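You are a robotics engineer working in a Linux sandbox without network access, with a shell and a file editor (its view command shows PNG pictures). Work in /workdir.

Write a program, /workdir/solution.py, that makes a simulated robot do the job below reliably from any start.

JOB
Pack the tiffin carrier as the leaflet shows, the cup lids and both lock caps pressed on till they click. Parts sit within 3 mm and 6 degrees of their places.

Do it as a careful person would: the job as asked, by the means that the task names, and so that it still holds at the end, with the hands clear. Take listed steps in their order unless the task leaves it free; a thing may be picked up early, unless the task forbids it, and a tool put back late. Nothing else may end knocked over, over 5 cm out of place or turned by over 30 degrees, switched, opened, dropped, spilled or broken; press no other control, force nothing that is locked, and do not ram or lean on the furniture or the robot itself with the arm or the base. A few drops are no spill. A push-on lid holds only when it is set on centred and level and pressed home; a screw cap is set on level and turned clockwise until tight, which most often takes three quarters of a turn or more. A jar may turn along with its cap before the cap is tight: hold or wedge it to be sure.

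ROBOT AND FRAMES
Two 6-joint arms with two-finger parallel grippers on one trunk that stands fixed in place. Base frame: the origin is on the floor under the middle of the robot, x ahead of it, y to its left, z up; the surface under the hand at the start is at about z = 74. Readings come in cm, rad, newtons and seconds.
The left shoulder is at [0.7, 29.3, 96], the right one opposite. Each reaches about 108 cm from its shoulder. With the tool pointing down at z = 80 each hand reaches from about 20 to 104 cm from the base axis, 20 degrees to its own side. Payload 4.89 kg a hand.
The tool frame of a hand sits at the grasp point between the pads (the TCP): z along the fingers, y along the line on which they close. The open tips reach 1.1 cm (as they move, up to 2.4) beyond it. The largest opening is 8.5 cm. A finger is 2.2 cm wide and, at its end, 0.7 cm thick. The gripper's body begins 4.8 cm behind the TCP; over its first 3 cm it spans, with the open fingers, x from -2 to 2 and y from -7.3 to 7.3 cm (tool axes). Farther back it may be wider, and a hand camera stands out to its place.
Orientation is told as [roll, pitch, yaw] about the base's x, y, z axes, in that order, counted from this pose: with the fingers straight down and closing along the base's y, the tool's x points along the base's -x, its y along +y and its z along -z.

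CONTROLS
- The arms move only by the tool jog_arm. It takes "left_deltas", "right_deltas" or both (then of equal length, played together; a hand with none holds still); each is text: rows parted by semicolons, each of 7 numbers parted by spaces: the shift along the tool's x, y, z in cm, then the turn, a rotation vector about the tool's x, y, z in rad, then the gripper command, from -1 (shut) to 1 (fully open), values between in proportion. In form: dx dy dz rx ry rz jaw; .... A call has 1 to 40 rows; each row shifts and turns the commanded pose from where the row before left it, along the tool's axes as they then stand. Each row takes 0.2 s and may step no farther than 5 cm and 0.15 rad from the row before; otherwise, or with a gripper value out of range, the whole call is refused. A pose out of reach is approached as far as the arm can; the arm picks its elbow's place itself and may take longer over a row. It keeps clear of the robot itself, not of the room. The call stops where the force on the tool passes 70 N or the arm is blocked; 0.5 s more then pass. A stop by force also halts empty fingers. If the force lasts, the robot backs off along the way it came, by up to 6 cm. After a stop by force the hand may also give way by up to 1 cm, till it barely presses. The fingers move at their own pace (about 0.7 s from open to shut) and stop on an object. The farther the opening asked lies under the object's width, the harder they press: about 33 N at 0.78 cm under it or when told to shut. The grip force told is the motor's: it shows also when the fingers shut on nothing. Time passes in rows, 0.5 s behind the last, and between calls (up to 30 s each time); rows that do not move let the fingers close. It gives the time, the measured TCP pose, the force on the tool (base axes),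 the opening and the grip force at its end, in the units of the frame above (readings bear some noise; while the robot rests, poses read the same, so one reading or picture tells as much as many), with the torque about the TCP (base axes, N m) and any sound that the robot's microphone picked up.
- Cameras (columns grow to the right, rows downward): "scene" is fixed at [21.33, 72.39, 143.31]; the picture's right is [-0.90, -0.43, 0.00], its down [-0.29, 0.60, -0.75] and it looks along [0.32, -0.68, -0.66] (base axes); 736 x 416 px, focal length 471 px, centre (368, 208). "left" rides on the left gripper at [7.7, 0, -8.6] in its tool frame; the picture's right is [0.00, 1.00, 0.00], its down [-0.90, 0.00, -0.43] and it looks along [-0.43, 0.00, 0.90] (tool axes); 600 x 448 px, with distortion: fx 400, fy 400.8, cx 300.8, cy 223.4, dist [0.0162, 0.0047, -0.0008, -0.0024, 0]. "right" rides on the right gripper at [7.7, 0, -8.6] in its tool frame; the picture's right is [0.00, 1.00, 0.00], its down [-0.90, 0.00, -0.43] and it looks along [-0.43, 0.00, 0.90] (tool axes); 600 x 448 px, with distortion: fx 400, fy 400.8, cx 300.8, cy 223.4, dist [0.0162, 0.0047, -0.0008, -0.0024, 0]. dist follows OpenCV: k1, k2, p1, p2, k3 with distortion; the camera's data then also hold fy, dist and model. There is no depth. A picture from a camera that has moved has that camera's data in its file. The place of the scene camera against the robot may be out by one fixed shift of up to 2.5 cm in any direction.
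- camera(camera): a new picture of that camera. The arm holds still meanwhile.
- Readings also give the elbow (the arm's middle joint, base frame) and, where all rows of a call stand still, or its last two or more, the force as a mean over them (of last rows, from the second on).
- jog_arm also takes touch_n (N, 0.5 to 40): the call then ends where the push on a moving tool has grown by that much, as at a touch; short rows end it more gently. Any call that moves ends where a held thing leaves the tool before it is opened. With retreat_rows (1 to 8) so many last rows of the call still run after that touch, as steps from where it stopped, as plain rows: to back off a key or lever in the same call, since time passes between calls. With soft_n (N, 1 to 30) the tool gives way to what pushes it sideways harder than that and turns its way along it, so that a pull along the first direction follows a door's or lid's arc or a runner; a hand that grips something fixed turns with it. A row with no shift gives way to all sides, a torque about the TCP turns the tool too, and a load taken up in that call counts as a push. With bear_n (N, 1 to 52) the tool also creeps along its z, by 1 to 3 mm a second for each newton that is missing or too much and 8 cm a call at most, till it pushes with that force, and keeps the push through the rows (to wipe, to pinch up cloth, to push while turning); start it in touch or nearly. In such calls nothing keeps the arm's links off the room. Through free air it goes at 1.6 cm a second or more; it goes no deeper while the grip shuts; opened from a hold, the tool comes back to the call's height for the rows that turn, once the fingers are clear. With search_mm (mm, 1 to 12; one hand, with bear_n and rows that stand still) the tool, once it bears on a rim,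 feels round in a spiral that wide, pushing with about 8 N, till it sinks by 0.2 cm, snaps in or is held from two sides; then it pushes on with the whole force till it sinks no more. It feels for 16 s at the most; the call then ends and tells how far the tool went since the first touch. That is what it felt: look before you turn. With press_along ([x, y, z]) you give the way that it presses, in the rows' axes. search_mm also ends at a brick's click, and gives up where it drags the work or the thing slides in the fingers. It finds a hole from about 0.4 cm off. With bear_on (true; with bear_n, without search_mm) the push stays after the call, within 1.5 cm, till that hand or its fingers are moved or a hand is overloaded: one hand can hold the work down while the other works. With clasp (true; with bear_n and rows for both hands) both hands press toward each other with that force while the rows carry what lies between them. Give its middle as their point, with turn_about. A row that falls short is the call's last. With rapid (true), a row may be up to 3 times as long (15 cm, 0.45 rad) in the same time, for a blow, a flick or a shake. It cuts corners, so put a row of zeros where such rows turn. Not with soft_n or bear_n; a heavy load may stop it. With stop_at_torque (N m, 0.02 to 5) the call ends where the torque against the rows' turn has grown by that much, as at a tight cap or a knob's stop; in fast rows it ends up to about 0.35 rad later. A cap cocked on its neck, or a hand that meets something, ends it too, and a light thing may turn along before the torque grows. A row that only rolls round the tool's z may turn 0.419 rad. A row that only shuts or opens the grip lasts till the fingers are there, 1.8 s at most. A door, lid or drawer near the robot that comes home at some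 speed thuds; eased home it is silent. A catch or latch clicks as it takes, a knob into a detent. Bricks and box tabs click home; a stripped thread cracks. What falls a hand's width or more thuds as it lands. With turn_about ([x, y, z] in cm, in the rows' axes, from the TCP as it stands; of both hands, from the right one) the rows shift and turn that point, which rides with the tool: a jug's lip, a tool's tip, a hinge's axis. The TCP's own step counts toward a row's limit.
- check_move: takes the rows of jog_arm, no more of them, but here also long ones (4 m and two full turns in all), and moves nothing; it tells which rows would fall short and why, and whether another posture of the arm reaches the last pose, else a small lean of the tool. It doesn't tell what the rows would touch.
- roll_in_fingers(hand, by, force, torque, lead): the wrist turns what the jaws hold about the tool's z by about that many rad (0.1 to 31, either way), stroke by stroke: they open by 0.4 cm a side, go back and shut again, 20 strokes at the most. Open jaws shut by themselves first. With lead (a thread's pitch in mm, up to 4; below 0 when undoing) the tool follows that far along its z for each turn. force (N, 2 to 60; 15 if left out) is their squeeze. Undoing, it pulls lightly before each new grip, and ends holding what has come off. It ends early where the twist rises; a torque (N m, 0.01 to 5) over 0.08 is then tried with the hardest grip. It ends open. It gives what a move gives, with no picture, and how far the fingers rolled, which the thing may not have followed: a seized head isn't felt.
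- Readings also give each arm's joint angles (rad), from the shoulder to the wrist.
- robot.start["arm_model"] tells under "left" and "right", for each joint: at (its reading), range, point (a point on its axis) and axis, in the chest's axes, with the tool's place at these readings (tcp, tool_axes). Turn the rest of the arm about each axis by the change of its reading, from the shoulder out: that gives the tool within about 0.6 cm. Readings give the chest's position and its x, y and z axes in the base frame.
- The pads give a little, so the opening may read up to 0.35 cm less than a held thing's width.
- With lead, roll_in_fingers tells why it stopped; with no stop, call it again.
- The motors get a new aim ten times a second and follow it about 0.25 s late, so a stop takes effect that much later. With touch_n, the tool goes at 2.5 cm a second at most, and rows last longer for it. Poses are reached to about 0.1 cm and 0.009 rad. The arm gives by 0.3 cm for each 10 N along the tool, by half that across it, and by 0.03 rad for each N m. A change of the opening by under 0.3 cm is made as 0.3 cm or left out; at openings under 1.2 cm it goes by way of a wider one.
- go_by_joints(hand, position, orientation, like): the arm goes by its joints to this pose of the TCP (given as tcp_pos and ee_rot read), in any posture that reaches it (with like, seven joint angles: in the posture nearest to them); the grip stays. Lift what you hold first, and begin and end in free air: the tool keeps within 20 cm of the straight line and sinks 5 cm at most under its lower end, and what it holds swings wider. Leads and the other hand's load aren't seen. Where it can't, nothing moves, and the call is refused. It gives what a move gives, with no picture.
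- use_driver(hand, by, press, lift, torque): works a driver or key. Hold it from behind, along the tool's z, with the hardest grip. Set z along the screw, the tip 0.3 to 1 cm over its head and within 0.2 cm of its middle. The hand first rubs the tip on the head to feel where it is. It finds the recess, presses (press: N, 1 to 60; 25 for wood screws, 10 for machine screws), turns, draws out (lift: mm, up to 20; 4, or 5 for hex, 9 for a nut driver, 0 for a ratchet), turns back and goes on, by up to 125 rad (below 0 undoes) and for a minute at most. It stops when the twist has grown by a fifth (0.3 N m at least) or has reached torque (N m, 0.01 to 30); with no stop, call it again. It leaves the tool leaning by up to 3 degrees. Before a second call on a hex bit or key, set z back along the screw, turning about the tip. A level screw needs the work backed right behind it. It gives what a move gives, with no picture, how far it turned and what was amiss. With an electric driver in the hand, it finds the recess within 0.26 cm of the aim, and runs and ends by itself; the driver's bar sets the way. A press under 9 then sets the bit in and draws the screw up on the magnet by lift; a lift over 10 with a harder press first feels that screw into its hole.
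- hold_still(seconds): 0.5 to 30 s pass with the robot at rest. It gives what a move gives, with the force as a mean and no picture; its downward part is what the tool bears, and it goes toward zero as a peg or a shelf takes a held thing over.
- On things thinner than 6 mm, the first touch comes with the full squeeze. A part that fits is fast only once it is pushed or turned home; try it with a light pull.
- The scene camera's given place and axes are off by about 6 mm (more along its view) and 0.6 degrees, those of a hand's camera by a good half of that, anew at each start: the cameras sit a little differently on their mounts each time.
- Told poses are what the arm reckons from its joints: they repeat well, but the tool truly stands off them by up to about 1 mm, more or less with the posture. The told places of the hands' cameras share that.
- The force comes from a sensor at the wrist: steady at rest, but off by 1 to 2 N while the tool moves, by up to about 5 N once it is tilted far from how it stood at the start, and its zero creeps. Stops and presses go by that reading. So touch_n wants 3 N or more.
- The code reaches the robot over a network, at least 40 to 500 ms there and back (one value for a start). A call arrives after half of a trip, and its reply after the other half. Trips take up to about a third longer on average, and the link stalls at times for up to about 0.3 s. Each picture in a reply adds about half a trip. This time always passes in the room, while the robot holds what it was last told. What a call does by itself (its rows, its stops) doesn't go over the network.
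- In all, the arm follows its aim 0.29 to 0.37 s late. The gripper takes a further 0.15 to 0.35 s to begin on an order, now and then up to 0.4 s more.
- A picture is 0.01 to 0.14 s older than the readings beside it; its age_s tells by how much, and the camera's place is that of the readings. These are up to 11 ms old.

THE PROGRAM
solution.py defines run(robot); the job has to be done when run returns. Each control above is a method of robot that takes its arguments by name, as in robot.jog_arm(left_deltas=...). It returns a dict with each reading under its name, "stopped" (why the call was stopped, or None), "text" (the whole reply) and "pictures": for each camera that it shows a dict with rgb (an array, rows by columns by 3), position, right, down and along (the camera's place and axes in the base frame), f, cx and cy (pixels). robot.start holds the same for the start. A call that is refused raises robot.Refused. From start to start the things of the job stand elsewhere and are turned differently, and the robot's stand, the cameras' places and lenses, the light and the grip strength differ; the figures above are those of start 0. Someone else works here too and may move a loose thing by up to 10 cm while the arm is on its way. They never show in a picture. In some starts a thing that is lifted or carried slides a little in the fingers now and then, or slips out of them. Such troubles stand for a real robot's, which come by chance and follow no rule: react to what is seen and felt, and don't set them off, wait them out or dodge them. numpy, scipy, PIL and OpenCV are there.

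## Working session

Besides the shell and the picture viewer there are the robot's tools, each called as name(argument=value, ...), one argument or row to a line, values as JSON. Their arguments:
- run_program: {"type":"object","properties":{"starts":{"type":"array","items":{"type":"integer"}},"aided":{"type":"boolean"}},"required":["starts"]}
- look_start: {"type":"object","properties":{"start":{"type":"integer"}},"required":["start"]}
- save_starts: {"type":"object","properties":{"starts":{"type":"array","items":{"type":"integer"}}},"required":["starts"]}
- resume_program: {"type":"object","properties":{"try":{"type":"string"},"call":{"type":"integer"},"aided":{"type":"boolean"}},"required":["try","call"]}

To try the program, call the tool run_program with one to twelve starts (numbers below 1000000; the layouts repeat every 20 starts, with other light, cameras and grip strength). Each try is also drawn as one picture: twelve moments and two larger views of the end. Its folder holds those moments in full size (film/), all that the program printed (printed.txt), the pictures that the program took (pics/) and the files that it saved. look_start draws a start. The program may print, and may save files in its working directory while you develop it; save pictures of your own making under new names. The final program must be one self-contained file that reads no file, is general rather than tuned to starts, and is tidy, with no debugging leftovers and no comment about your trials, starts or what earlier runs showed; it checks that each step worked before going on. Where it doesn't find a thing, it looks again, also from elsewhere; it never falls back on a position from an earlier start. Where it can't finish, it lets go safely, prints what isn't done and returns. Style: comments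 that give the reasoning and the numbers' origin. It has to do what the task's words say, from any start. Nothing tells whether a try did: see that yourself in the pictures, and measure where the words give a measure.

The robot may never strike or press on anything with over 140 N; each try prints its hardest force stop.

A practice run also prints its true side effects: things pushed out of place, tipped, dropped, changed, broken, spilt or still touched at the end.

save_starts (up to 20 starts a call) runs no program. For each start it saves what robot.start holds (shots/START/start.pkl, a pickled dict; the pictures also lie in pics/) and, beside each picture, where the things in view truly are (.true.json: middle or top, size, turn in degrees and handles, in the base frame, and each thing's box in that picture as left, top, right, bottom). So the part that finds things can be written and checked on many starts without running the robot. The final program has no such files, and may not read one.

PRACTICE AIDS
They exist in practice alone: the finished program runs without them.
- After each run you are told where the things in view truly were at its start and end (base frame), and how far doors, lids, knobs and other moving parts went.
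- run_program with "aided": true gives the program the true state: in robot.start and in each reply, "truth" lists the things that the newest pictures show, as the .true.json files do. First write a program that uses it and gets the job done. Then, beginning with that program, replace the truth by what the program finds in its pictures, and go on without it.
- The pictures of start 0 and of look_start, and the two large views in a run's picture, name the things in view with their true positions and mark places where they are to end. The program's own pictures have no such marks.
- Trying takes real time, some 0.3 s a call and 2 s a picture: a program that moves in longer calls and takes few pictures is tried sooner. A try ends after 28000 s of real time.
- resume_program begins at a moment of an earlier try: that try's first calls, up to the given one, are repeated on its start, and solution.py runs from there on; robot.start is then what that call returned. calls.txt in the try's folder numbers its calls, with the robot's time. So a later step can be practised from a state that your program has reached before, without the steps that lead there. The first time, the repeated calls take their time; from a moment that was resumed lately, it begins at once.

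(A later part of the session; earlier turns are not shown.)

```bash
cd /workdir && ls && wc -l src/* && cat src/00_head* src/10_geometry* src/20_parts*
```

```text
bak
dev
lg.sh
mk.sh
out
pics
runs
shots
solution.py
src
start0
tools
   10 src/00_head.py
   89 src/10_geometry.py
  392 src/20_parts.py
  270 src/30_vision.py
  185 src/40_arm.py
  125 src/50_room.py
  304 src/60_bench.py
  396 src/70_job.py
 1771 total
"""Packs the tiffin carrier in the order of its leaflet.

The hand cameras map the table and are calibrated on a tier. Every part is measured again by
laying a model of its edges over two close pictures, carried by whichever arm and grasp have the
most room, set down by touch and checked in its seat. Lids and caps are pressed till they click.
A step that fails is tried again after a new look.

Lengths are in cm and poses are 4 x 4 matrices in the base frame, unless a comment says otherwise.
"""

import collections
import functools
import itertools
import math

import cv2
import numpy as np
from scipy.spatial.transform import Rotation

inverse = np.linalg.inv
length = np.linalg.norm


class Setback(Exception):
    """A step did not work. It may be tried again after a new look."""


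class Slipped(Setback):
    """The part is no longer in the fingers."""


# ---------------------------------------------------------------------------- geometry

def pose(rotation=np.eye(3), position=(0, 0, 0)):
    result = np.eye(4)
    result[:3, :3], result[:3, 3] = rotation, position
    return result


def shift(x=0.0, y=0.0, z=0.0):
    return pose(position=(x, y, z))


def turn(axis, degrees):
    return twist(np.r_[0, 0, 0, math.radians(degrees) * np.eye(3)["xyz".index(axis)]])


def twist(step):
    """The pose for a shift (first three numbers) and a rotation vector (last three, rad)."""
    return pose(cv2.Rodrigues(np.array(step[3:6], float))[0], step[:3])


def untwist(frame):
    return np.r_[frame[:3, 3], Rotation.from_matrix(frame[:3, :3]).as_rotvec()]


def moved(frame, points):
    return np.asarray(points, float) @ frame[:3, :3].T + frame[:3, 3]


def unit(vectors):
    return vectors / np.maximum(length(vectors, axis=-1, keepdims=True), 1e-9)


def angle_between(a, b):
    return math.degrees(math.atan2(length(np.cross(a, b)), np.dot(a, b)))


def tilt_of(frame):
    return angle_between(frame[:3, 2], (0, 0, 1))


def yaw_of(frame):
    return math.degrees(math.atan2(frame[1, 0], frame[0, 0]))


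def upright(position, yaw=0.0):
    return shift(*position) @ turn("z", yaw)


def gap_between(a, b):
    """How far two poses lie apart, seen from above."""
    return length(a[:2, 3] - b[:2, 3])


def circle(radius, z=0.0, middle=(0, 0), count=None):
    """Points on a level circle, by default some 5 mm apart."""
    count = count or max(6, round(4 * math.pi * radius))
    angles = (np.arange(count) + 0.5) * 2 * math.pi / count
    return np.c_[middle[0] + radius * np.cos(angles), middle[1] + radius * np.sin(angles),
                 np.full(count, z)]


def box_corners(box):
    """The corners of a box that is given as (x0, x1, y0, y1, z0, z1)."""
    return np.array(list(itertools.product(box[0:2], box[2:4], box[4:6])), float)


DOWN = turn("y", 180)  # the tool with its fingers down, closing along the base's y

# ---------------------------------------------------------------------------- the parts
# Sizes are measured from close pictures of the parts. A part's frame stands at its foot as it
# rests on the board, with x along its eyes, sleeves or length.

TABLE, BOARD = 74.0, 75.0
ROD_X, ROD_TOP = 8.0, 18.9
TOO_HARD = 16  # a plan's cost; one with 2 mm of room at both ends and the arm stretched stays under it
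LIGHT, WARM, YELLOW, GREEN, RED = range(5)  # the channels of a Shot


def edge(points, channel):
    """Samples of an edge. Seen from the camera, the channel is higher to the left of their order."""
    return np.c_[points, unit(np.gradient(points, axis=0)), np.full(len(points), channel)]


def straight(start, end, count=None):
    count = count or 2 + round(2 * length(np.subtract(end, start)))
    return np.linspace(start, end, count)


def lathe(profile, middle=(0, 0), count=None):
    """Points on a turned shape that is given as (radius, z) pairs."""
    return np.vstack([circle(radius, z, middle, count) for radius, z in profile])


def wall(radius, top, middle=(0, 0)):
    return lathe([(radius, z) for z in np.arange(top, 0, -0.8)], middle)


def outline(body, eye, channel, count=48):
    """The edge that a convex body shows to an eye."""
    rays = body - eye
    along = unit(rays.mean(0))
    right = unit(np.cross(along, np.eye(3)[np.argmin(abs(along))]))
    flat = np.c_[rays @ right, rays @ np.cross(right, along)] / (rays @ along)[:, None]
    hull = cv2.convexHull(flat.astype(np.float32), returnPoints=False).ravel()
    hull = np.r_[hull, hull[0]]
    run = np.r_[0, np.cumsum(length(np.diff(flat[hull], axis=0), axis=1))]
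    steps = (np.arange(count) + 0.5) * run[-1] / count
    return edge(np.stack([np.interp(steps, run, body[hull, axis]) for axis in range(3)], 1), channel)


def tip_reach(opening):
    """How far the fingertips lie beyond the TCP: 2.4 when shut, less as their 5.7 cm links swing out."""
    return 2.4 - 5.7 + math.sqrt(5.7 ** 2 - max(opening / 2 - 0.6, 0) ** 2)


def pinch(point, opening, lean=0.0):
    """The tool pose with the middle of the fingertips at a point, leaning about the closing line."""
    return shift(*point) @ turn("y", lean) @ DOWN @ shift(z=-tip_reach(opening))


def edge_pinch(point, opening, lean):
    """As pinch, but where the 2.2 cm wide fingertips lean, it is their lower edge that lies at the point."""
    return pinch(point, opening, lean) @ shift(x=1.1 * np.sign(lean))


Grasp = collections.namedtuple("Grasp", "cost tool width")  # the tool's pose is in the part's frame


class Kind:
    """What the program knows about one sort of part."""

    name = None
    count = 1           # how many there are
    colour = None       # limits of log(red / green) and log(green / blue) of a telling patch
    patch = None        # that patch's area and height
    height = None
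    body = None         # points that span its outline
    shell = None        # points that a hand has to keep clear of
    spin = 15           # it looks and fits the same after a turn by so many degrees
    distance = 19       # from where a close look is taken
    width = None        # between the pads
    squeeze = 9.0       # how much less is asked to hold it; from 0.78 on that is the full force
    play = 0.7          # room for each finger on the way down to it
    drop = 0.0          # it is let go this far over its place; with 0 it is set down by touch
    leans = (0, 12, -12, 24, -24)
    soft = False        # it dents, so the fingers feel their way to it
    threaded = False    # it goes over or between the rods
    eye = None          # where a rod enters it
    least_shown = 0.25  # the share of its edges that a picture has to show
    # The ways in which it can lie, the usual one first. After a fall it is righted from each to the one before.
    rests = (np.eye(4),)
    # How it can move between the flat pads: along them, across them and down, and about these ways.
    slack = (0.02, 0.05, 1, 1, 10, 1)

    @property
    def middle(self):
        return np.array([0, 0, self.height / 2])

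    @property
    def mark(self):
        """What its patch is centred on, however it lies."""
        return self.middle

    @property
    def radius(self):
        return length(self.shell[:, :2], axis=1).max()

    def edges(self, eye):
        return outline(self.body, eye, WARM)

    def spins(self):
        return [turn("z", angle) for angle in range(0, 360, self.spin)]

    def rest_of(self, place):
        """The number of the way of lying that is nearest to a pose, and its yaw."""
        options = [(way, place @ spin @ inverse(rest)) for way, rest in enumerate(self.rests) for spin in self.spins()]
        way, level = max(options, key=lambda option: round(option[1][2, 2], 6))
        return way, yaw_of(level)

    def centred(self, way, middle, yaw):
        return upright(middle, yaw) @ self.rests[way] @ shift(*-self.middle)

    def resting(self, way, spot=(0, 0, 0), yaw=0):
        """Its pose as it lies on a spot in one of its ways."""
        place = self.centred(way, (0, 0, 0), yaw)
        return shift(*spot) @ shift(z=-moved(place, self.body if way else [(0, 0, 0)])[:, 2].min()) @ place

    def levelled(self, place):
        """The nearest pose in which the part rests flat."""
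        way, yaw = self.rest_of(place)
        return self.centred(way, moved(place, self.middle), yaw)

    def grasp(self, lean):
        raise NotImplementedError

    def grasps(self):
        """The ways to hold it. An upright tool is the plainest; a lean gains reach or room."""
        return [Grasp(abs(lean) / 12, self.grasp(lean), self.width) for lean in self.leans]


class Frame(Kind):
    name = "frame"
    colour, patch = (-0.15, 0.1, -0.22, 0.09), (163, 1.3)
    height, spin, distance = 1.4, 180, 32
    body = lathe([(7.2, 0.5), (7.2, 1.4)])
    shell = np.vstack([lathe([(r, 1.4) for r in (2, 4, 6, 7.2)])]
                      + [lathe([(0.3, z) for z in np.arange(ROD_TOP, 0, -0.8)], (x, 0), 4) for x in (-ROD_X, ROD_X)])

    def edges(self, eye):
        rim = circle(7.2, 1.4, count=64)
        found = [edge(rim, LIGHT)[abs(rim[:, 1]) > 1.2]]
        for sign in (-1, 1):  # the lugs that carry the rods
            corners = sign * np.array([[7.4, -1, 0], [8.75, -1, 0], [8.75, 1, 0], [7.4, 1, 0]]) + (0, 0, 1.26)
            found += [edge(straight(a, b, 7)[1:-1], LIGHT) for a, b in zip(corners, corners[1:])]
        return np.vstack(found)


def ring_ends(z):
    """The free outer edges of the two steel rings that go over the rods."""
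    rings = np.vstack([edge(circle(0.88, z, (x, 0), 24), LIGHT) for x in (-ROD_X, ROD_X)])
    return rings[abs(rings[:, 0]) > 7.6]


class Tier(Kind):
    """White inside with a navy rim. It is pinched by its wall, as it is too wide for the jaws."""

    colour, patch = (-0.15, 0.12, -0.2, 0.12), (139, 5.1)
    height, spin, distance = 5.2, 180, 29
    width, play, threaded, eye = 0.44, 1.1, True, (ROD_X, 0, 4.2)
    slack = (0.15, 0.1, 1, 2, 10, 3)  # the pads align its wall, so sliding along them only turns it
    body = lathe([(6.3, 0), (6.9, 1.5), (6.9, 5.2)])
    rim = edge(circle(6.663, 5.1, count=72), LIGHT)
    eyes = ring_ends(4.62)
    shell = np.vstack([wall(6.9, 5.2), circle(6.66, 5.2), eyes[:, :3], lathe([(1, 0.5), (3, 0.5), (5, 0.5)])])

    def __init__(self, name, paint, fittings):
        self.name = name
        self.paint = paint  # the outer wall's log(red / green) and log(green / blue)
        self.fittings = np.vstack(fittings)
        self.shell = np.vstack([self.shell, self.fittings[:, :3]])

    def edges(self, eye):
        inner = self.fittings[:, :3]  # these show only through the mouth
        at_rim = inner + (eye - inner) * ((5.2 - inner[:, 2]) / (eye[2] - inner[:, 2]))[:, None]
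        return np.vstack([self.rim, self.eyes, self.fittings[length(at_rim[:, :2], axis=1) < 6.4]])

    def grasps(self):
        # Square to the eyes, the hand keeps farthest from the rods. The tips go 2.7 cm down the wall.
        return [Grasp(abs(swing) / 20 + abs(lean) / 12, turn("z", swing) @ shift(y=6.78) @ turn("z", flip)
                      @ pinch((0, 0, 2.5), self.width, lean), self.width)
                for swing in (0, 15, -15, 30, -30, 45, -45) for flip in (0, 180) for lean in self.leans]


def ring_seats(middles, outer, inner):
    return [edge(circle(radius, 1.2, middle, 24)[::way], LIGHT)
            for middle in middles for radius, way in ((outer, 1), (inner, -1))]


class Cup(Kind):
    name, count = "dhal cup", 2
    colour, patch = (0.05, 0.37, 0.5, 2.5), (17, 2.8)
    height, width, squeeze = 3.0, 5.0, 0.4
    body = lathe([(2.25, 0), (2.53, 3.0)])
    shell = np.vstack([wall(2.5, 3.0), circle(1.2, 3.0)])

    def edges(self, eye):
        # The wall mirrors what is around it, so only the rim tells.
        return np.vstack([edge(circle(2.35, 3.0, count=48), WARM), edge(circle(2.53, 3.0, count=24), LIGHT)])

    def grasp(self, lean):
        return pinch((0, 0, 1.5), self.width, lean)


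class Lid(Kind):
    name, count = "cup lid", 2
    colour, patch = (0.22, 0.75, 0.45, 2.0), (29, 1.1)
    height, width, squeeze = 1.6, 5.8, 0.5
    rests = (np.eye(4), turn("y", 90), turn("y", 180))
    body = lathe([(2.92, 0.15), (2.92, 1.47), (2.7, 1.66)], count=72)
    shell = np.vstack([wall(2.9, 1.6), lathe([(0.6, 1.6), (1.8, 1.6)])])

    def grasp(self, lean):
        return pinch((0, 0, 0.35 + 0.8 * abs(math.sin(math.radians(lean)))), self.width, lean)

    def grasps(self):
        # The hand gives it a quarter turn by leaning 45 degrees first one way and then the other.
        plain = super().grasps() + [Grasp(4, edge_pinch((0, 0, 0.25), self.width, lean), self.width) for lean in (45, -45)]
        return plain + [grasp._replace(tool=inverse(self.resting(2)) @ grasp.tool) for grasp in plain]


def rounded_box(half, radius):
    ball = unit(np.array(list(itertools.product((0, 0.5, 1), repeat=3))[1:])) * radius
    signs = np.array(list(itertools.product((-1, 1), repeat=3)))
    return (signs[:, None] * (np.subtract(half, radius) + ball)).reshape(-1, 3) + (0, 0, half[2])


class Roti(Kind):
    name, count = "roti parcel", 2
    colour, patch = (-1.0, -0.15, 0.33, 2.0), (9, 3.0)  # the leaf band
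    height, spin, distance = 3.2, 180, 22
    width, squeeze = 3.95, 0.35
    rests = (np.eye(4), turn("x", 40), turn("x", 90))  # let go at 40 degrees, it rolls flat by itself
    # The gap between the two parcels takes only the thin end of a finger, hence the shallow
    # grip and the release just above the floor.
    drop = 0.35
    body = rounded_box((4.22, 2.04, 1.68), 0.6)
    shell = np.vstack([straight((-4.0, y, z), (4.0, y, z)) for y, z in
                       ((-2, 1), (-2, 2), (-1.9, 3), (-1, 3.2), (0, 3.2), (1, 3.2), (1.9, 3), (2, 2), (2, 1))])
    band = np.vstack([edge(straight((1.1 * s, -1.3 * s, 3.2), (1.1 * s, 1.3 * s, 3.2), 8), GREEN) for s in (-1, 1)])

    def edges(self, eye):
        return np.vstack([outline(self.body, eye, YELLOW, 64), self.band])

    def grasps(self):
        flat = [Grasp(abs(lean) / 12 + abs(x), pinch((x, 0, 2.25), self.width, lean), self.width)
                for x in (0, 2, -2) for lean in self.leans]
        return flat + [Grasp(3 + abs(lean) / 12, inverse(self.resting(2, yaw=yaw)) @ pinch((0, 0, 2.7), 3.2, lean), 3.2)
                       for yaw in (0, 180) for lean in self.leans]


class Vadai(Kind):
    name, count = "vadai", 4
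    colour, patch = (0.3, 0.8, 0.36, 1.6), (14, 1.1)
    height, distance = 2.2, 17
    width, soft = 4.15, True
    drop = 0.35  # keeps the fingers off the seat's ring and the load off the vadai
    slack = (0.02, 0.05, 1, 0, 0, 0)  # its outline hardly tells a tilt, and it settles flat by itself
    body = lathe([(1.15 + 0.93 * math.cos(a), 1.15 + 1.1 * math.sin(a)) for a in np.linspace(-1.5, 1.5, 15)], count=40)
    shell = lathe([(2.1, 1.1), (1.8, 1.9), (1.1, 2.2)])

    def grasps(self):
        # It is widest 1.15 cm up. The shallower grip is for taking it out of a ring again.
        return [Grasp(abs(lean) / 12 + cost, pinch((0, 0, z), self.width, lean), self.width)
                for z, cost in ((0.65, 0), (1.0, 5)) for lean in self.leans]


class Cover(Kind):
    name = "cover"
    colour, patch = (-1.0, -0.13, -0.05, 0.45), (145, 0.9)
    height, distance, width = 3.3, 29, 2.39
    play, threaded = 1.1, True
    body = lathe([(6.94, 0.7), (6.94, 1.0)], count=72)
    shell = np.vstack([lathe([(r, 0.95) for r in (2.5, 4, 5.5, 6.9)]), wall(1.2, 3.3)])

    def edges(self, eye):
        return outline(self.body, eye, GREEN, 72)

    def grasp(self, lean):
        return pinch((0, 0, 1.4 + 0.8 * abs(math.sin(math.radians(lean)))), self.width, lean)


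class Handle(Kind):
    name = "handle"
    colour, patch = (0.1, 0.45, 0.25, 0.65), (13, 6.8)  # the wooden bar
    height, spin, distance, width = 7.7, 180, 27, 1.77
    play, threaded, eye = 1.1, True, (ROD_X, 0, 0)
    slack = (0.1, 0.1, 1, 10, 10, 1.5)  # the round bar can also roll
    rests, mark = (np.eye(4), turn("x", 90)), (0, 0, 6.83)
    sleeves = ring_ends(2.2)
    legs = [lathe([(0.3, 2.8), (0.3, 6.0)], (x, 0), 12) for x in (-5.8, 5.8)]
    bar = moved(shift(z=6.83) @ turn("y", 90), lathe([(0.88, -3.6), (0.88, 3.6)], count=32))
    body = np.vstack([bar] + [wall(0.88, 2.2, (x, 0)) for x in (-ROD_X, ROD_X)])
    shell = np.vstack([body[len(bar):]] + [straight((-3.6, y, z), (3.6, y, z)) for y, z in
                                           ((-0.88, 6.83), (0, 7.7), (0.88, 6.83))]
                      + [straight((s * 5.8, y, 2.2), (s * 5.8, y, 6.3)) for s in (-1, 1) for y in (-0.3, 0.3)]
                      + [straight((-5.3, 0, 7.1), (5.3, 0, 7.1))])

    def edges(self, eye):
        if abs(eye[1]) < 1.2 * eye[2]:
            return np.vstack([outline(self.bar, eye, YELLOW, 40), self.sleeves])
        legs = np.vstack([outline(leg, eye, LIGHT, 16) for leg in self.legs])  # it is seen from its side
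        return np.vstack([outline(self.bar, eye, YELLOW, 40), legs[abs(legs[:, 5]) > 0.9]])

    def grasps(self):
        # The frame may stand so near that the hand has to roll round the bar, away from a rod.
        by_bar = [Grasp(abs(lean) / 12 + abs(roll) / 12 + abs(x), shift(x, 0, 6.83) @ turn("x", roll)
                        @ pinch((0, 0, 0), self.width, lean) @ shift(z=1.3), self.width)
                  for x in (0, 2, -2) for roll in (0, 15, -15, 30, -30) for lean in self.leans]
        # Lying, it is taken by a leg and stood up. That is too loose a hold for threading, hence the cost.
        return by_bar + [Grasp(TOO_HARD, shift(x, 0.12, 3.9) @ turn("z", 90) @ pinch((0, 0, 0), 0.6, 45) @ turn("z", flip), 0.6)
                         for x in (-5.8, 5.8) for flip in (0, 180)]


class Cap(Kind):
    """It rests on its side, with the bore at -x and the closed, coned end at +x."""

    name, count = "lock cap", 2
    colour, patch = (-0.05, 0.5, 0.42, 3.0), (3.6, 0.85)
    height, distance, width, squeeze = 1.7, 15, 1.69, 0.47
    rests = (np.eye(4), turn("y", -90))
    play, threaded, eye = 0.9, True, (-1.05, 0, 0.85)
    drop = 0.25  # well on the rod by then, it slides the rest, and the fingers keep off the handle
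    lying = shift(x=-1.05, z=0.85) @ turn("y", 90)  # from its own axes: z from the bore to the top
    body = moved(lying, lathe([(0.825, 0), (0.825, 1.77), (0.45, 2.08)], count=32))
    shell = moved(lying, lathe([(0.85, 0), (0.85, 0.9), (0.85, 1.75), (0.48, 2.1)]))

    def edges(self, eye):
        return outline(self.body, eye, WARM, 40)

    def spins(self):
        return [self.lying @ spin @ inverse(self.lying) for spin in super().spins()]

    def grasps(self):
        # Leaning 45 degrees toward the closed end, the tool leans as much the other way once the
        # cap stands upright. One corner of the 2.2 cm wide fingertips keeps 1.7 mm off the board,
        # the other may stand out past the bore unless the cap stands on it. Unflipped, the camera
        # looks down on the lying cap and from the side at the rod.
        found = []
        for lean, flip in itertools.product((45, 33, 57, 22, 0, 70, 90), (0, 180)):
            cos, sin = math.cos(math.radians(lean)), math.sin(math.radians(lean))
            tips = (1.1 * cos - 1.5, 0, 0.17 + 1.1 * sin) if lean < 60 else (1.1 * cos - 0.8, 0, 0.85 - cos)
            found.append(Grasp(abs(lean - 45) / 12 + flip / 90, pinch(tips, self.width, lean) @ turn("z", flip), self.width))
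        # By its ends it can be taken away from a neighbour or an edge.
        return found + [Grasp(4, pinch((0, 0, 0.3), 2.1) @ turn("z", yaw), 2.1) for yaw in (90, 270)]


class Board(Kind):
    name, size = "board", (34, 88)
    colour, height = (0.18, 0.42, -0.02, 0.19), 1.0
    body = box_corners((-17, 17, -44, 44, 0, 1))
    shell = np.vstack([straight(a, b) for a, b in zip(body[[1, 3, 7, 5]], body[[3, 7, 5, 1]])])

    def edges(self, eye):
        return outline(self.body, eye, RED, 120)


class Pins(Kind):
    """The two pins in the board on which the handle stands at first."""

    name = "pins"
    shell = np.vstack([wall(0.35, 1.3, (x, 0)) for x in (-ROD_X, ROD_X)])


class Leaflet(Kind):
    """An A3 sheet that leans back by 30 degrees. Its frame lies 2.5 cm behind its foot."""

    name, size = "leaflet", (5, 42)
    colour = (-0.12, 0.08, -0.12, 0.1)
    shell = np.vstack([straight((s / 2 - 3, -22, s * 0.87), (s / 2 - 3, 22, s * 0.87), 23) for s in range(1, 33, 2)])


CUP_SEATS = [(0, -3.29), (0, 3.29)]
VADAI_SEATS = list(itertools.product((-2.61, 2.61), repeat=2))
GREEN_TIER = Tier("green tier", (-0.17, 0.31), ring_seats(CUP_SEATS, 2.666, 2.36))
CREAM_TIER = Tier("cream tier", (0.16, 0.33),
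                  [edge(straight((5.5 * s, 0.135 * s, 2.2), (-5.5 * s, 0.135 * s, 2.2)), LIGHT) for s in (-1, 1)])
PINK_TIER = Tier("pink tier", (0.45, 0.0), ring_seats(VADAI_SEATS, 2.51, 2.215))
TIERS = (GREEN_TIER, CREAM_TIER, PINK_TIER)
FRAME, CUP, LID, ROTI, VADAI = Frame(), Cup(), Lid(), Roti(), Vadai()
COVER, HANDLE, CAP = Cover(), Handle(), Cap()
KINDS = (FRAME, *TIERS, CUP, LID, ROTI, VADAI, COVER, HANDLE, CAP)


def finger_boxes(opening):
    """The finger on the +y side, from its tip to its linkage, as boxes in the tool frame."""
    inner, tip = opening / 2, tip_reach(opening)
    return np.array([(-half, half, inner, inner + thick, tip - far, tip - near) for half, thick, near, far in
                     ((1.1, 0.65, 0, 0.65), (1.1, 1.3, 0.65, 3.9), (0.8, 1.8, 2.6, 3.4), (0.8, 2.3, 3.4, 4.2),
                      (0.8, 3.2, 4.2, 5.6), (1.95, 1.3, 3.9, 7.0), (1.0, 4.3, 5.6, 7.5))])
```

```bash
cd /workdir && cat src/30_vision* src/40_arm*
```

```text
# ---------------------------------------------------------------------------- seeing

class Shot:
    """A hand camera's picture, with what is needed to lay a model over it."""

    def __init__(self, picture, arm):
        self.arm, self.tool, self.told = arm, arm.aim, told_camera(picture)
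        self.focal = np.array([picture["f"], picture.get("fy", picture["f"])])
        self.centre = np.array([picture["cx"], picture["cy"]])
        self.lens = np.array(picture.get("dist", np.zeros(5)), float)
        rgb = cv2.GaussianBlur(picture["rgb"].astype(np.float32), (0, 0), 0.7)
        self.size = np.array(rgb.shape[1::-1])
        # Ratios of colours hold through shade and exposure; the added 4 tames the grain in the dark.
        red, green, blue = cv2.split(np.log(rgb + 4))
        self.colours = np.dstack([red - green, green - blue, rgb.mean(2)])
        # Each channel is scaled so that a step of 1 within two pixels stands clear of the grain.
        self.channels = [rgb.mean(2) / 7, ((red + green) / 2 - blue) / 0.07, (green - blue) / 0.035,
                         (green - red) / 0.07, (red - 2 * green + blue) / 0.04]
        fingers = finger_boxes(arm.reading("gripper_width"))
        self.fingers = np.vstack([fingers, fingers[:, [0, 1, 3, 2, 4, 5]] * (1, 1, -1, -1, 1, 1)])
        self.load = None  # the outline of a held part, once `hide` has marked it

    @property
    def camera(self):
        return self.told @ self.arm.correction

    @property
    def eye(self):
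        return self.camera[:3, 3]

    def project(self, points):
        local = moved(inverse(self.camera), points)
        x, y = (local[:, :2] / np.maximum(local[:, 2:], 0.1)).clip(-3, 3).T
        k1, k2, p1, p2 = self.lens[:4]
        r2 = x * x + y * y
        gain = 1 + k1 * r2 + k2 * r2 * r2
        return self.centre + self.focal * np.c_[x * gain + 2 * p1 * x * y + p2 * (r2 + 2 * x * x),
                                                y * gain + 2 * p2 * x * y + p1 * (r2 + 2 * y * y)]

    def point_at(self, pixel, z):
        """Where a pixel's ray meets a level plane. The lens bends it too little to matter here."""
        ray = self.camera[:3, :3] @ np.r_[(pixel - self.centre) / self.focal, 1]
        return self.eye + ray * (z - self.eye[2]) / min(ray[2], -0.05)

    def shows(self, points):
        """Which points lie in the picture and behind neither the fingers nor the load."""
        pixels = self.project(points)
        shown = ((pixels > 3) & (pixels < self.size - 4)).all(1)
        if self.load is not None:
            shown &= sample(self.load, pixels[:, None])[:, 0] == 0
        low = shown & (pixels[:, 1] > self.centre[1])  # the fingers are in the picture's lower half
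        if low.any():
            to_tool = inverse(self.tool)
            eye = moved(to_tool, self.eye)
            rays = (moved(to_tool, points[low]) - eye + 1e-9).T[:, None]
            sides = [(self.fingers[:, k::2] + grow - eye).T[..., None] / rays for k, grow in ((0, -0.05), (1, 0.05))]
            enter, leave = np.minimum(*sides).max(0), np.maximum(*sides).min(0)
            shown[low] = ~((enter < leave) & (enter > 0) & (enter < 0.97)).any(0)
        return shown

    def hide(self, points):
        self.load = np.zeros(self.size[::-1], np.uint8)
        hull = cv2.convexHull(self.project(points).astype(np.int32))
        cv2.fillConvexPoly(self.load, hull, 255)
        cv2.polylines(self.load, [hull], True, 255, 12)

    def mask(self, colour):
        limits = np.array([[colour[0], colour[2], 25], [colour[1], colour[3], 256]])
        return cv2.inRange(self.colours, *limits)


def sample(image, pixels):
    """The image's values at (..., 2) pixel positions."""
    grid = pixels.astype(np.float32).reshape(len(pixels), -1, 2)
    values = cv2.remap(image, grid, None, cv2.INTER_LINEAR, borderMode=cv2.BORDER_REPLICATE)
    return values.reshape(pixels.shape[:-1] + image.shape[2:])


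class Match:
    """A model's edges laid over a picture, each with the way to the nearest such edge in it."""

    def __init__(self, shot, kind, place, reach):
        edges = kind.edges(moved(inverse(place), shot.eye))
        points = moved(place, edges[:, :3])
        shown = shot.shows(points)
        self.shot, self.enough_shown = shot, shown.mean() > kind.least_shown
        edges, self.points = edges[shown], points[shown]
        self.offset, self.found = np.zeros(len(edges)), np.zeros(len(edges), bool)
        self.pull = np.zeros((len(edges), 3))  # how a point's motion moves its edge, in px per cm
        if len(edges):
            self.search(edges, place, reach)

    def search(self, edges, place, reach):
        shot = self.shot
        pixels = shot.project(self.points)
        along = unit(shot.project(self.points + 0.01 * edges[:, 3:6] @ place[:3, :3].T) - pixels)
        outward = along[:, ::-1] * (-1, 1)
        steps = np.arange(-reach - 2, reach + 3)
        lines = (pixels[:, None, None] + outward[:, None, None] * steps[:, None, None]
                 + along[:, None, None] * np.array([-1, 0, 1])[:, None])
        profile = np.zeros((len(edges), len(steps)))
        for channel in set(edges[:, 6].astype(int)):
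            rows = edges[:, 6] == channel
            profile[rows] = sample(shot.channels[channel], lines[rows]).mean(2)
        fall = profile[:, :-2] - profile[:, 2:]
        before, here, after, steps = fall[:, :-2], fall[:, 1:-1], fall[:, 2:], steps[2:-2]
        merit = np.where((here >= before) & (here > after) & (here > 1),
                         np.sqrt(abs(here)) * np.exp(-(steps / reach) ** 2), 0)
        best = np.arange(len(edges)), merit.argmax(1)
        bend = np.minimum(before[best] - 2 * here[best] + after[best], -1e-6)
        self.offset = steps[best[1]] + np.clip((before[best] - after[best]) / bend / 2, -0.5, 0.5)
        self.found = merit[best] > 0
        local = moved(inverse(shot.camera), self.points)
        slope = np.c_[outward, -(outward * local[:, :2]).sum(1) / local[:, 2]]
        self.pull = shot.focal[0] / local[:, 2:] * slope @ shot.camera[:3, :3].T

    def levers(self, axes):
        """How the edges move with a twist of the part in these axes."""
        return np.c_[self.pull @ axes[:3, :3], np.cross(self.points - axes[:3, 3], self.pull) @ axes[:3, :3]]


def agreement(matches, within=1.5):
    """The share of the shown edges that the pictures bear out; 0 where too little is shown."""
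    if not any(match.enough_shown for match in matches):
        return 0.0
    return np.concatenate([m.found * np.exp(-(m.offset / within) ** 2 / 2) for m in matches]).mean()


def robust_step(matches, levers, reach, spread, so_far):
    """The least-squares step that closes the offsets, held by a prior and deaf to stray edges."""
    offsets = np.concatenate([match.offset for match in matches])
    found = np.concatenate([match.found for match in matches])
    stiffness = np.diag(1 / np.square(spread))
    step = np.zeros(len(spread))
    for scale in (reach, reach / 2, reach / 4, reach / 4):
        weights = found / (1 + ((offsets - levers @ step) / max(scale, 0.7)) ** 2) / max(scale, 1.5) ** 2
        step = np.linalg.solve((levers.T * weights) @ levers + stiffness,
                               (levers.T * weights) @ offsets - stiffness @ so_far)
    return step


def spread(x, y, z, roll, pitch, yaw):
    """How far a guess may be off, in cm and degrees."""
    return np.r_[x, y, z, np.radians([roll, pitch, yaw])] + 1e-4


LEVEL = spread(3, 3, 0.15, 0, 0, 20)
FREE = spread(3, 3, 2, 25, 25, 20)


def fit(kind, guess, shots, doubt, reaches=(12, 8, 5, 3, 2), axes=None):
    """Moves a guessed pose until the part's edges lie on those in the pictures. Gives pose and agreement."""
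    axes = shift(*moved(guess, kind.middle)) if axes is None else axes
    change, place = np.zeros(6), guess
    for reach in reaches:
        matches = [Match(shot, kind, place, reach) for shot in shots]
        change += robust_step(matches, np.vstack([m.levers(axes) for m in matches]), reach, doubt, change)
        place = axes @ twist(change) @ inverse(axes) @ guess
    return place, agreement([Match(shot, kind, place, 3) for shot in shots])


def best_fit(kind, guesses, shots, doubt, keep=3, reaches=(12, 8, 5, 3, 2), axes=None):
    """Fits from the most promising of several guesses and gives the best outcome."""
    if len(guesses) > keep:
        guesses = sorted(guesses, key=lambda guess: -agreement(
            [Match(shot, kind, guess, reaches[0]) for shot in shots], reaches[0] / 3))[:keep]
    return max((fit(kind, guess, shots, doubt, reaches, axes) for guess in guesses), key=lambda result: result[1])


def fit_any_yaw(kind, guess, shot, doubt):
    """As fit, for a part that may be turned any way about the vertical."""
    if kind.spin < 180 and abs(guess[2, 0 if kind is CAP else 2]) > 0.7:  # it is round
        return fit(kind, guess, [shot], doubt, (8, 5, 3))
    for step, reaches in ((15, (8, 5, 3)), (6, (4, 3, 2))):
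        axis = shift(*moved(guess, kind.mark))
        guesses = [axis @ turn("z", angle) @ inverse(axis) @ guess
                   for angle in range(0, 180 if tilt_of(guess) < 45 else 360, step)]
        guess, score = best_fit(kind, guesses, [shot], doubt, 2, reaches)
    return guess, score


def tipped(kind, place, by=24):
    """The pose tipped to four sides, as a part lies across the board's edge."""
    middle = shift(*moved(place, kind.middle))
    return [middle @ turn("z", way) @ turn("x", by) @ turn("z", -way) @ inverse(middle) @ place
            for way in yaw_of(place) + np.arange(0, 360, 90)]


def patches(shot, kind, z):
    """The middles of the patches in a picture that have the kind's colour and, at this height, about its size."""
    area = kind.patch[0]
    scale = shot.focal[0] / length(shot.point_at(shot.centre, z) - shot.eye)
    # Closing bridges a string, a rod or a hole; opening parts neighbours that touch in the picture.
    mask = shot.mask(kind.colour)
    for operation, size in ((cv2.MORPH_CLOSE, 0.7), (cv2.MORPH_OPEN, 0.3 * math.sqrt(area))):
        brush = cv2.getStructuringElement(cv2.MORPH_ELLIPSE, (round(size * scale / 2) * 2 + 1,) * 2)
        mask = cv2.morphologyEx(mask, operation, brush)
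    _, _, stats, middles = cv2.connectedComponentsWithStats(mask)
    for pixels, middle in zip(stats[1:, cv2.CC_STAT_AREA], middles[1:]):
        point, right, below = (shot.point_at(middle + step, z) for step in ((0, 0), (1, 0), (0, 1)))
        if 0.45 < pixels * length(np.cross(right - point, below - point)) / area < 2.4:
            yield point


def painted_as(place, shots):
    """Which tier stands there, by the colour of its outer wall."""
    points = moved(place, circle(6.8, 3.0))
    outward = unit(points - moved(place, (0, 0, 3.0)))
    colours = np.vstack([sample(shot.colours, shot.project(points))[
        shot.shows(points) & ((outward * unit(shot.eye - points)).sum(1) > 0.25)] for shot in shots])
    if len(colours) < 8:
        return None
    return min(TIERS, key=lambda tier: length(np.median(colours[:, :2], axis=0) - tier.paint))


def shows_hollow(place, shot):
    """Whether a flat lid shows a bright rim round a dark wall, as it does when it lies upside down."""
    face = moved(place, LID.middle) + 0.65 * np.sign(place[2, 2]) * place[:3, 2]
    rim, inside = (np.median(sample(shot.colours, shot.project(face + circle(radius) @ place[:3, :3].T))[:, 2])
                   for radius in (2.74, 2.45))
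    return inside < 0.88 * rim


def detect(kind, shots, is_taken, floor, way):
    """The scores and poses of the parts that pictures from high up show lying in this way on this floor."""
    found, tried = [], []
    level = kind.resting(way, (0, 0, floor))
    mark = moved(level, kind.mark if way else (0, 0, kind.patch[1]))
    for point in (point for shot in shots for point in patches(shot, kind, mark[2])):
        guess = shift(*(point - mark)) @ level
        if (is_taken(kind, guess) or any(gap_between(guess, other) < 0.7 for other in tried)
                or any(gap_between(guess, place) < 1.6 for _, place in found)):
            continue
        tried.append(guess)
        near = [shot for shot in shots if shot.shows(moved(guess, kind.body[::4])).mean() > 0.7]
        near = sorted(near, key=lambda shot: length(shot.eye - point))[:3]
        if not near or (kind in TIERS and painted_as(guess, shots) is not kind):
            continue
        place, _ = fit_any_yaw(kind, guess, near[0], spread(3, 3, 0.3, 2, 2, 20))
        place, score = fit(kind, place, near, spread(1, 1, 1, 10, 10, 10), (5, 3, 2))
        if score < 0.6:
            place, score = best_fit(kind, [place] + tipped(kind, place), near, spread(1, 1, 1, 10, 10, 10), 5, (8, 5, 3, 2))
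        if score > 0.5 and all(gap_between(place, other) > 1.6 for _, other in found):
            found.append((score, place))
    return found


def find_rectangle(kind, shots, z, may_lie_at):
    """Where on a level plane a rectangle of the kind's colour stands out most from its surround."""
    shape, corner = (90, 170), np.array([30, -80])  # 1 cm cells over all that the arms reach
    points = np.c_[np.indices(shape).reshape(2, -1).T + corner, np.full(np.prod(shape), z)]
    votes, looks = np.zeros(shape), np.full(shape, 1e-3)
    for shot in shots:
        shown = shot.shows(points).reshape(shape)
        votes += shown * sample(shot.mask(kind.colour), shot.project(points).reshape(*shape, 2)) / 255
        looks += shown
    maps = np.dstack([votes / looks, may_lie_at(points).reshape(shape)])
    inner = (kind.size[1] | 1, kind.size[0] | 1)
    outer = (inner[0] + 6, inner[1] + 6)
    results = []
    for yaw in range(-30, 31):
        turning = cv2.getRotationMatrix2D((shape[1] / 2, shape[0] / 2), yaw, 1)
        share, allowed = cv2.split(
            cv2.warpAffine(maps, turning, shape[::-1], flags=cv2.INTER_LINEAR | cv2.WARP_INVERSE_MAP))
        inside, around = (cv2.boxFilter(share, -1, size, normalize=False) for size in (inner, outer))
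        contrast = inside / np.prod(inner) - (around - inside) / (np.prod(outer) - np.prod(inner))
        _, top, _, spot = cv2.minMaxLoc(contrast * allowed)
        results.append((top, upright((*(corner + (turning @ (*spot, 1))[::-1]), TABLE), yaw)))
    return max(results, key=lambda result: result[0])

# ---------------------------------------------------------------------------- the arms

FULL_OPENING = 8.53


def posture(side, tools):
    """Solves the arm for many tool poses. The lengths are those of robot.start["arm_model"].

    Gives the span that upper arm and forearm have to bridge (they add up to 81.7), the last
    joint's angle and the arm's bearing (both rad), and points along wrist and forearm.
    """
    sign = 1 if side == "left" else -1
    shoulder = np.array([6.0, 42.0 * sign, 96.0])
    tool_x, tool_z = tools[:, :3, 0], tools[:, :3, 2]
    wrist = tools[:, :3, 3] - 24.2 * tool_z
    east, north = (wrist - shoulder)[:, :2].T
    bearing = np.arctan2(north, east) + sign * np.arcsin(np.minimum(13.4 / np.hypot(east, north), 1))
    out = np.c_[np.cos(bearing), np.sin(bearing), 0 * bearing]
    across = np.cross((0, 0, 1), out)
    link = unit(np.cross(tool_z, across))
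    bend = wrist - 10 * link
    forearm_end = bend + 13.4 * sign * across
    span = length(forearm_end - shoulder, axis=1)
    rise = np.arcsin((forearm_end - shoulder)[:, 2] / span) + np.arccos(
        np.clip((42.5 ** 2 + span ** 2 - 39.2 ** 2) / (2 * 42.5 * span), -1, 1))
    elbow = shoulder + 42.5 * (out * np.cos(rise)[:, None] + np.outer(np.sin(rise), (0, 0, 1)))
    roll = np.arctan2((np.cross(tool_x, link) * tool_z).sum(1), -(tool_x * link).sum(1))
    links = [wrist + 5 * tool_z, wrist, wrist - 2 * tool_z, bend - 2 * link, bend + 3 * link,
             (bend + forearm_end) / 2] + [forearm_end + f * (elbow - forearm_end) for f in np.arange(0, 0.7, 0.15)]
    return span, roll, bearing, np.stack(links, 1)


def reachable(side, tools, longest=80.7):
    """True for poses with the elbow neither stretched nor folded and the wrist off its stop at 3.05 rad."""
    span, roll, _, _ = posture(side, tools)
    return (span < longest) & (span > 25) & (abs(roll) < 2.95)


def glide(side, start, end, step, ease=False):
    """Tool poses from start (left out) to end, at most `step` cm and 1.8 * step degrees apart.

    The turn is split into a spin about the vertical and a lean, so a level load stays level, and
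    the spin goes round the way that keeps the wrist off its stop.
    """
    change = end[:3, :3] @ start[:3, :3].T
    quaternion = Rotation.from_matrix(change).as_quat()
    spin = 2 * math.atan2(quaternion[2], quaternion[3])
    lean = Rotation.from_matrix(turn("z", -math.degrees(spin))[:3, :3] @ change).as_rotvec()
    _, roll, bearing, _ = posture(side, np.array([start, end]))
    spin += 2 * math.pi * round((np.diff(bearing - roll)[0] - spin) / (2 * math.pi))
    travel = end[:3, 3] - start[:3, 3]
    count = max(1, math.ceil(max(length(travel), math.degrees(math.hypot(spin, length(lean))) / 1.8) / step))
    weights = np.r_[0.25, 0.6, np.ones(count - 1), 0.6, 0.25] if ease and count > 1 else np.ones(count)
    share = np.cumsum(weights)[:, None] / weights.sum()
    tools = np.tile(np.eye(4), (len(share), 1, 1))
    tools[:, :3, :3] = (Rotation.from_rotvec(share * (0, 0, spin))
                        * Rotation.from_rotvec(share * lean)).as_matrix() @ start[:3, :3]
    tools[:, :3, 3] = start[:3, 3] + share * travel
    return tools


def told_camera(picture):
    left, _, right = np.linalg.svd(np.c_[picture["right"], picture["down"], picture["along"]])
    return pose(left @ right, picture["position"])


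class Arm:
    """One arm with its gripper and camera.

    The tool's pose is taken from the camera's told pose whenever there is a picture, so that
    what the camera measures and where the tool is sent share one frame.
    """

    def __init__(self, robot, side):
        self.robot, self.side = robot, side
        self.reply = robot.start
        self.offset = np.zeros(3)       # tool by the camera minus tool by the readings
        self.aim = self.felt_pose()
        self.mount = inverse(self.aim) @ told_camera(robot.start["pictures"][side])
        self.correction = np.eye(4)     # the true camera in the told camera's frame
        self.opening = FULL_OPENING     # as last asked
        self.load = None                # the part in the fingers
        self.hold = None                # its pose in the tool frame
        self.width = None               # its width between the pads
        self.clicked = False            # set whenever a snap is heard

    def reading(self, name):
        return self.reply[f"{self.side}_{name}"]

    def felt_pose(self):
        attitude = Rotation.from_euler("xyz", self.reading("ee_rot")).as_matrix() @ DOWN[:3, :3]
        return pose(attitude, np.add(self.reading("tcp_pos"), self.offset))

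    def follow(self, tools, **options):
        """Sends the tool through these poses, a row each. Gives the reason of a stop, or None."""
        for first in range(0, len(tools), 40):
            rows = []
            for tool in tools[first:first + 40]:
                row = np.r_[untwist(inverse(self.aim) @ tool), 2 * self.opening / FULL_OPENING - 1]
                rows.append(" ".join(f"{value:.5f}" for value in row))
                self.aim = tool
            try:
                self.reply = self.robot.jog_arm(**{f"{self.side}_deltas": "; ".join(rows)}, **options)
            except self.robot.Refused as refusal:
                self.shoot()  # tells where the tool has stayed
                raise Setback(f"a move was refused: {refusal}") from refusal
            self.clicked |= any(sound in str(self.reply.get("heard")) for sound in ("snap", "click"))
            stopped = self.reply["stopped"]
            if stopped:
                self.aim = self.felt_pose()
                if "left the tool" not in stopped:
                    return stopped
                if self.load:
                    raise Slipped(f"the {self.load.kind.name} slipped out of the fingers")
                return self.follow(self.path_to(tools[-1], 1.0), **options)  # only a pressed part was left
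        # After a press, or a pose that was out of reach, the next rows count from where the tool really is.
        if "bear_n" not in options and length(self.felt_pose()[:3, 3] - self.aim[:3, 3]) > 0.6:
            self.aim = self.felt_pose()
        return None

    def path_to(self, tool, step):
        return list(glide(self.side, self.aim, tool, step))

    def feel_to(self, tool, force=4.0):
        """Moves till the tool is there or something pushes back. Gives the way that is left.

        Rows of 1.2 mm at the end keep the overshoot of a stop, which takes 0.3 s, under 2 mm or 6 N.
        """
        way = tool[:3, 3] - self.aim[:3, 3]
        near = shift(*(-unit(way) * min(1.4, length(way)))) @ tool
        tools = self.path_to(near, 0.5) + list(glide(self.side, near, tool, 0.12))
        stopped = self.follow(tools + [tool], touch_n=force)
        return np.dot(tool[:3, 3] - self.aim[:3, 3], unit(way)) if stopped else 0.0

    def move(self, *waypoints, step=4.0):
        """A move through free air. Two rows of rest at its end let the arm settle."""
        corners = [self.aim, *waypoints]
        tools = [tool for start, end in zip(corners, waypoints)
                 for tool in glide(self.side, start, end, step, ease=True)]
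        stopped = self.follow(tools + [corners[-1]] * 2)
        if stopped:
            raise Setback(f"the {self.side} arm was stopped: {stopped}")

    def grip(self, opening):
        """Asks for an opening. Two more rows cover the 0.4 s by which the gripper may start late."""
        self.opening = min(opening, FULL_OPENING)
        self.follow([self.aim] * 3)

    def holds(self, kind):
        """Whether the fingers press on something of the right width. Empty, they read 0.2 N at most."""
        forces = [self.reading("gripper_force")]
        for _ in range(3 * kind.soft):  # single readings scatter by 0.35 N
            self.reply = self.robot.hold_still(seconds=0.5)
            forces.append(self.reading("gripper_force"))
        return (np.mean(forces) > (0.45 if kind.soft else 6)
                and abs(self.reading("gripper_width") - self.width) < min(0.55, 0.7 * self.width))

    def close_on(self, kind, width):
        """Takes hold of a part. False where the fingers don't find it.

        Asked for over a millimetre less than they meet, the jaws drive with 20 N, which would dent
        soft food. So that is approached by 0.6 mm at a time and held with about 1 N. The jaws make
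        no change under 3 mm, hence each try starts from a wider opening.
        """
        self.width = width
        for opening in np.arange(width + 0.12, width - 0.5, -0.06) if kind.soft else [max(0, width - kind.squeeze)]:
            if kind.soft:
                self.grip(opening + 0.4)
            self.grip(opening)
            if self.holds(kind):
                return True
        return False

    def shoot(self):
        picture = self.robot.camera(camera=self.side)["pictures"][self.side]
        self.aim = told_camera(picture) @ inverse(self.mount)
        self.offset = self.aim[:3, 3] - self.reading("tcp_pos")
        return Shot(picture, self)

    def viewpoint(self, target, distance, yaw, pitch):
        """The tool pose that shows the target just above the picture's middle, clear of the fingers."""
        attitude = turn("z", yaw) @ turn("y", pitch) @ DOWN
        seen_at = moved(attitude @ self.mount, distance * unit(np.array([0, -0.08, 1])))
        return shift(*(np.asarray(target) - seen_at)) @ attitude
```

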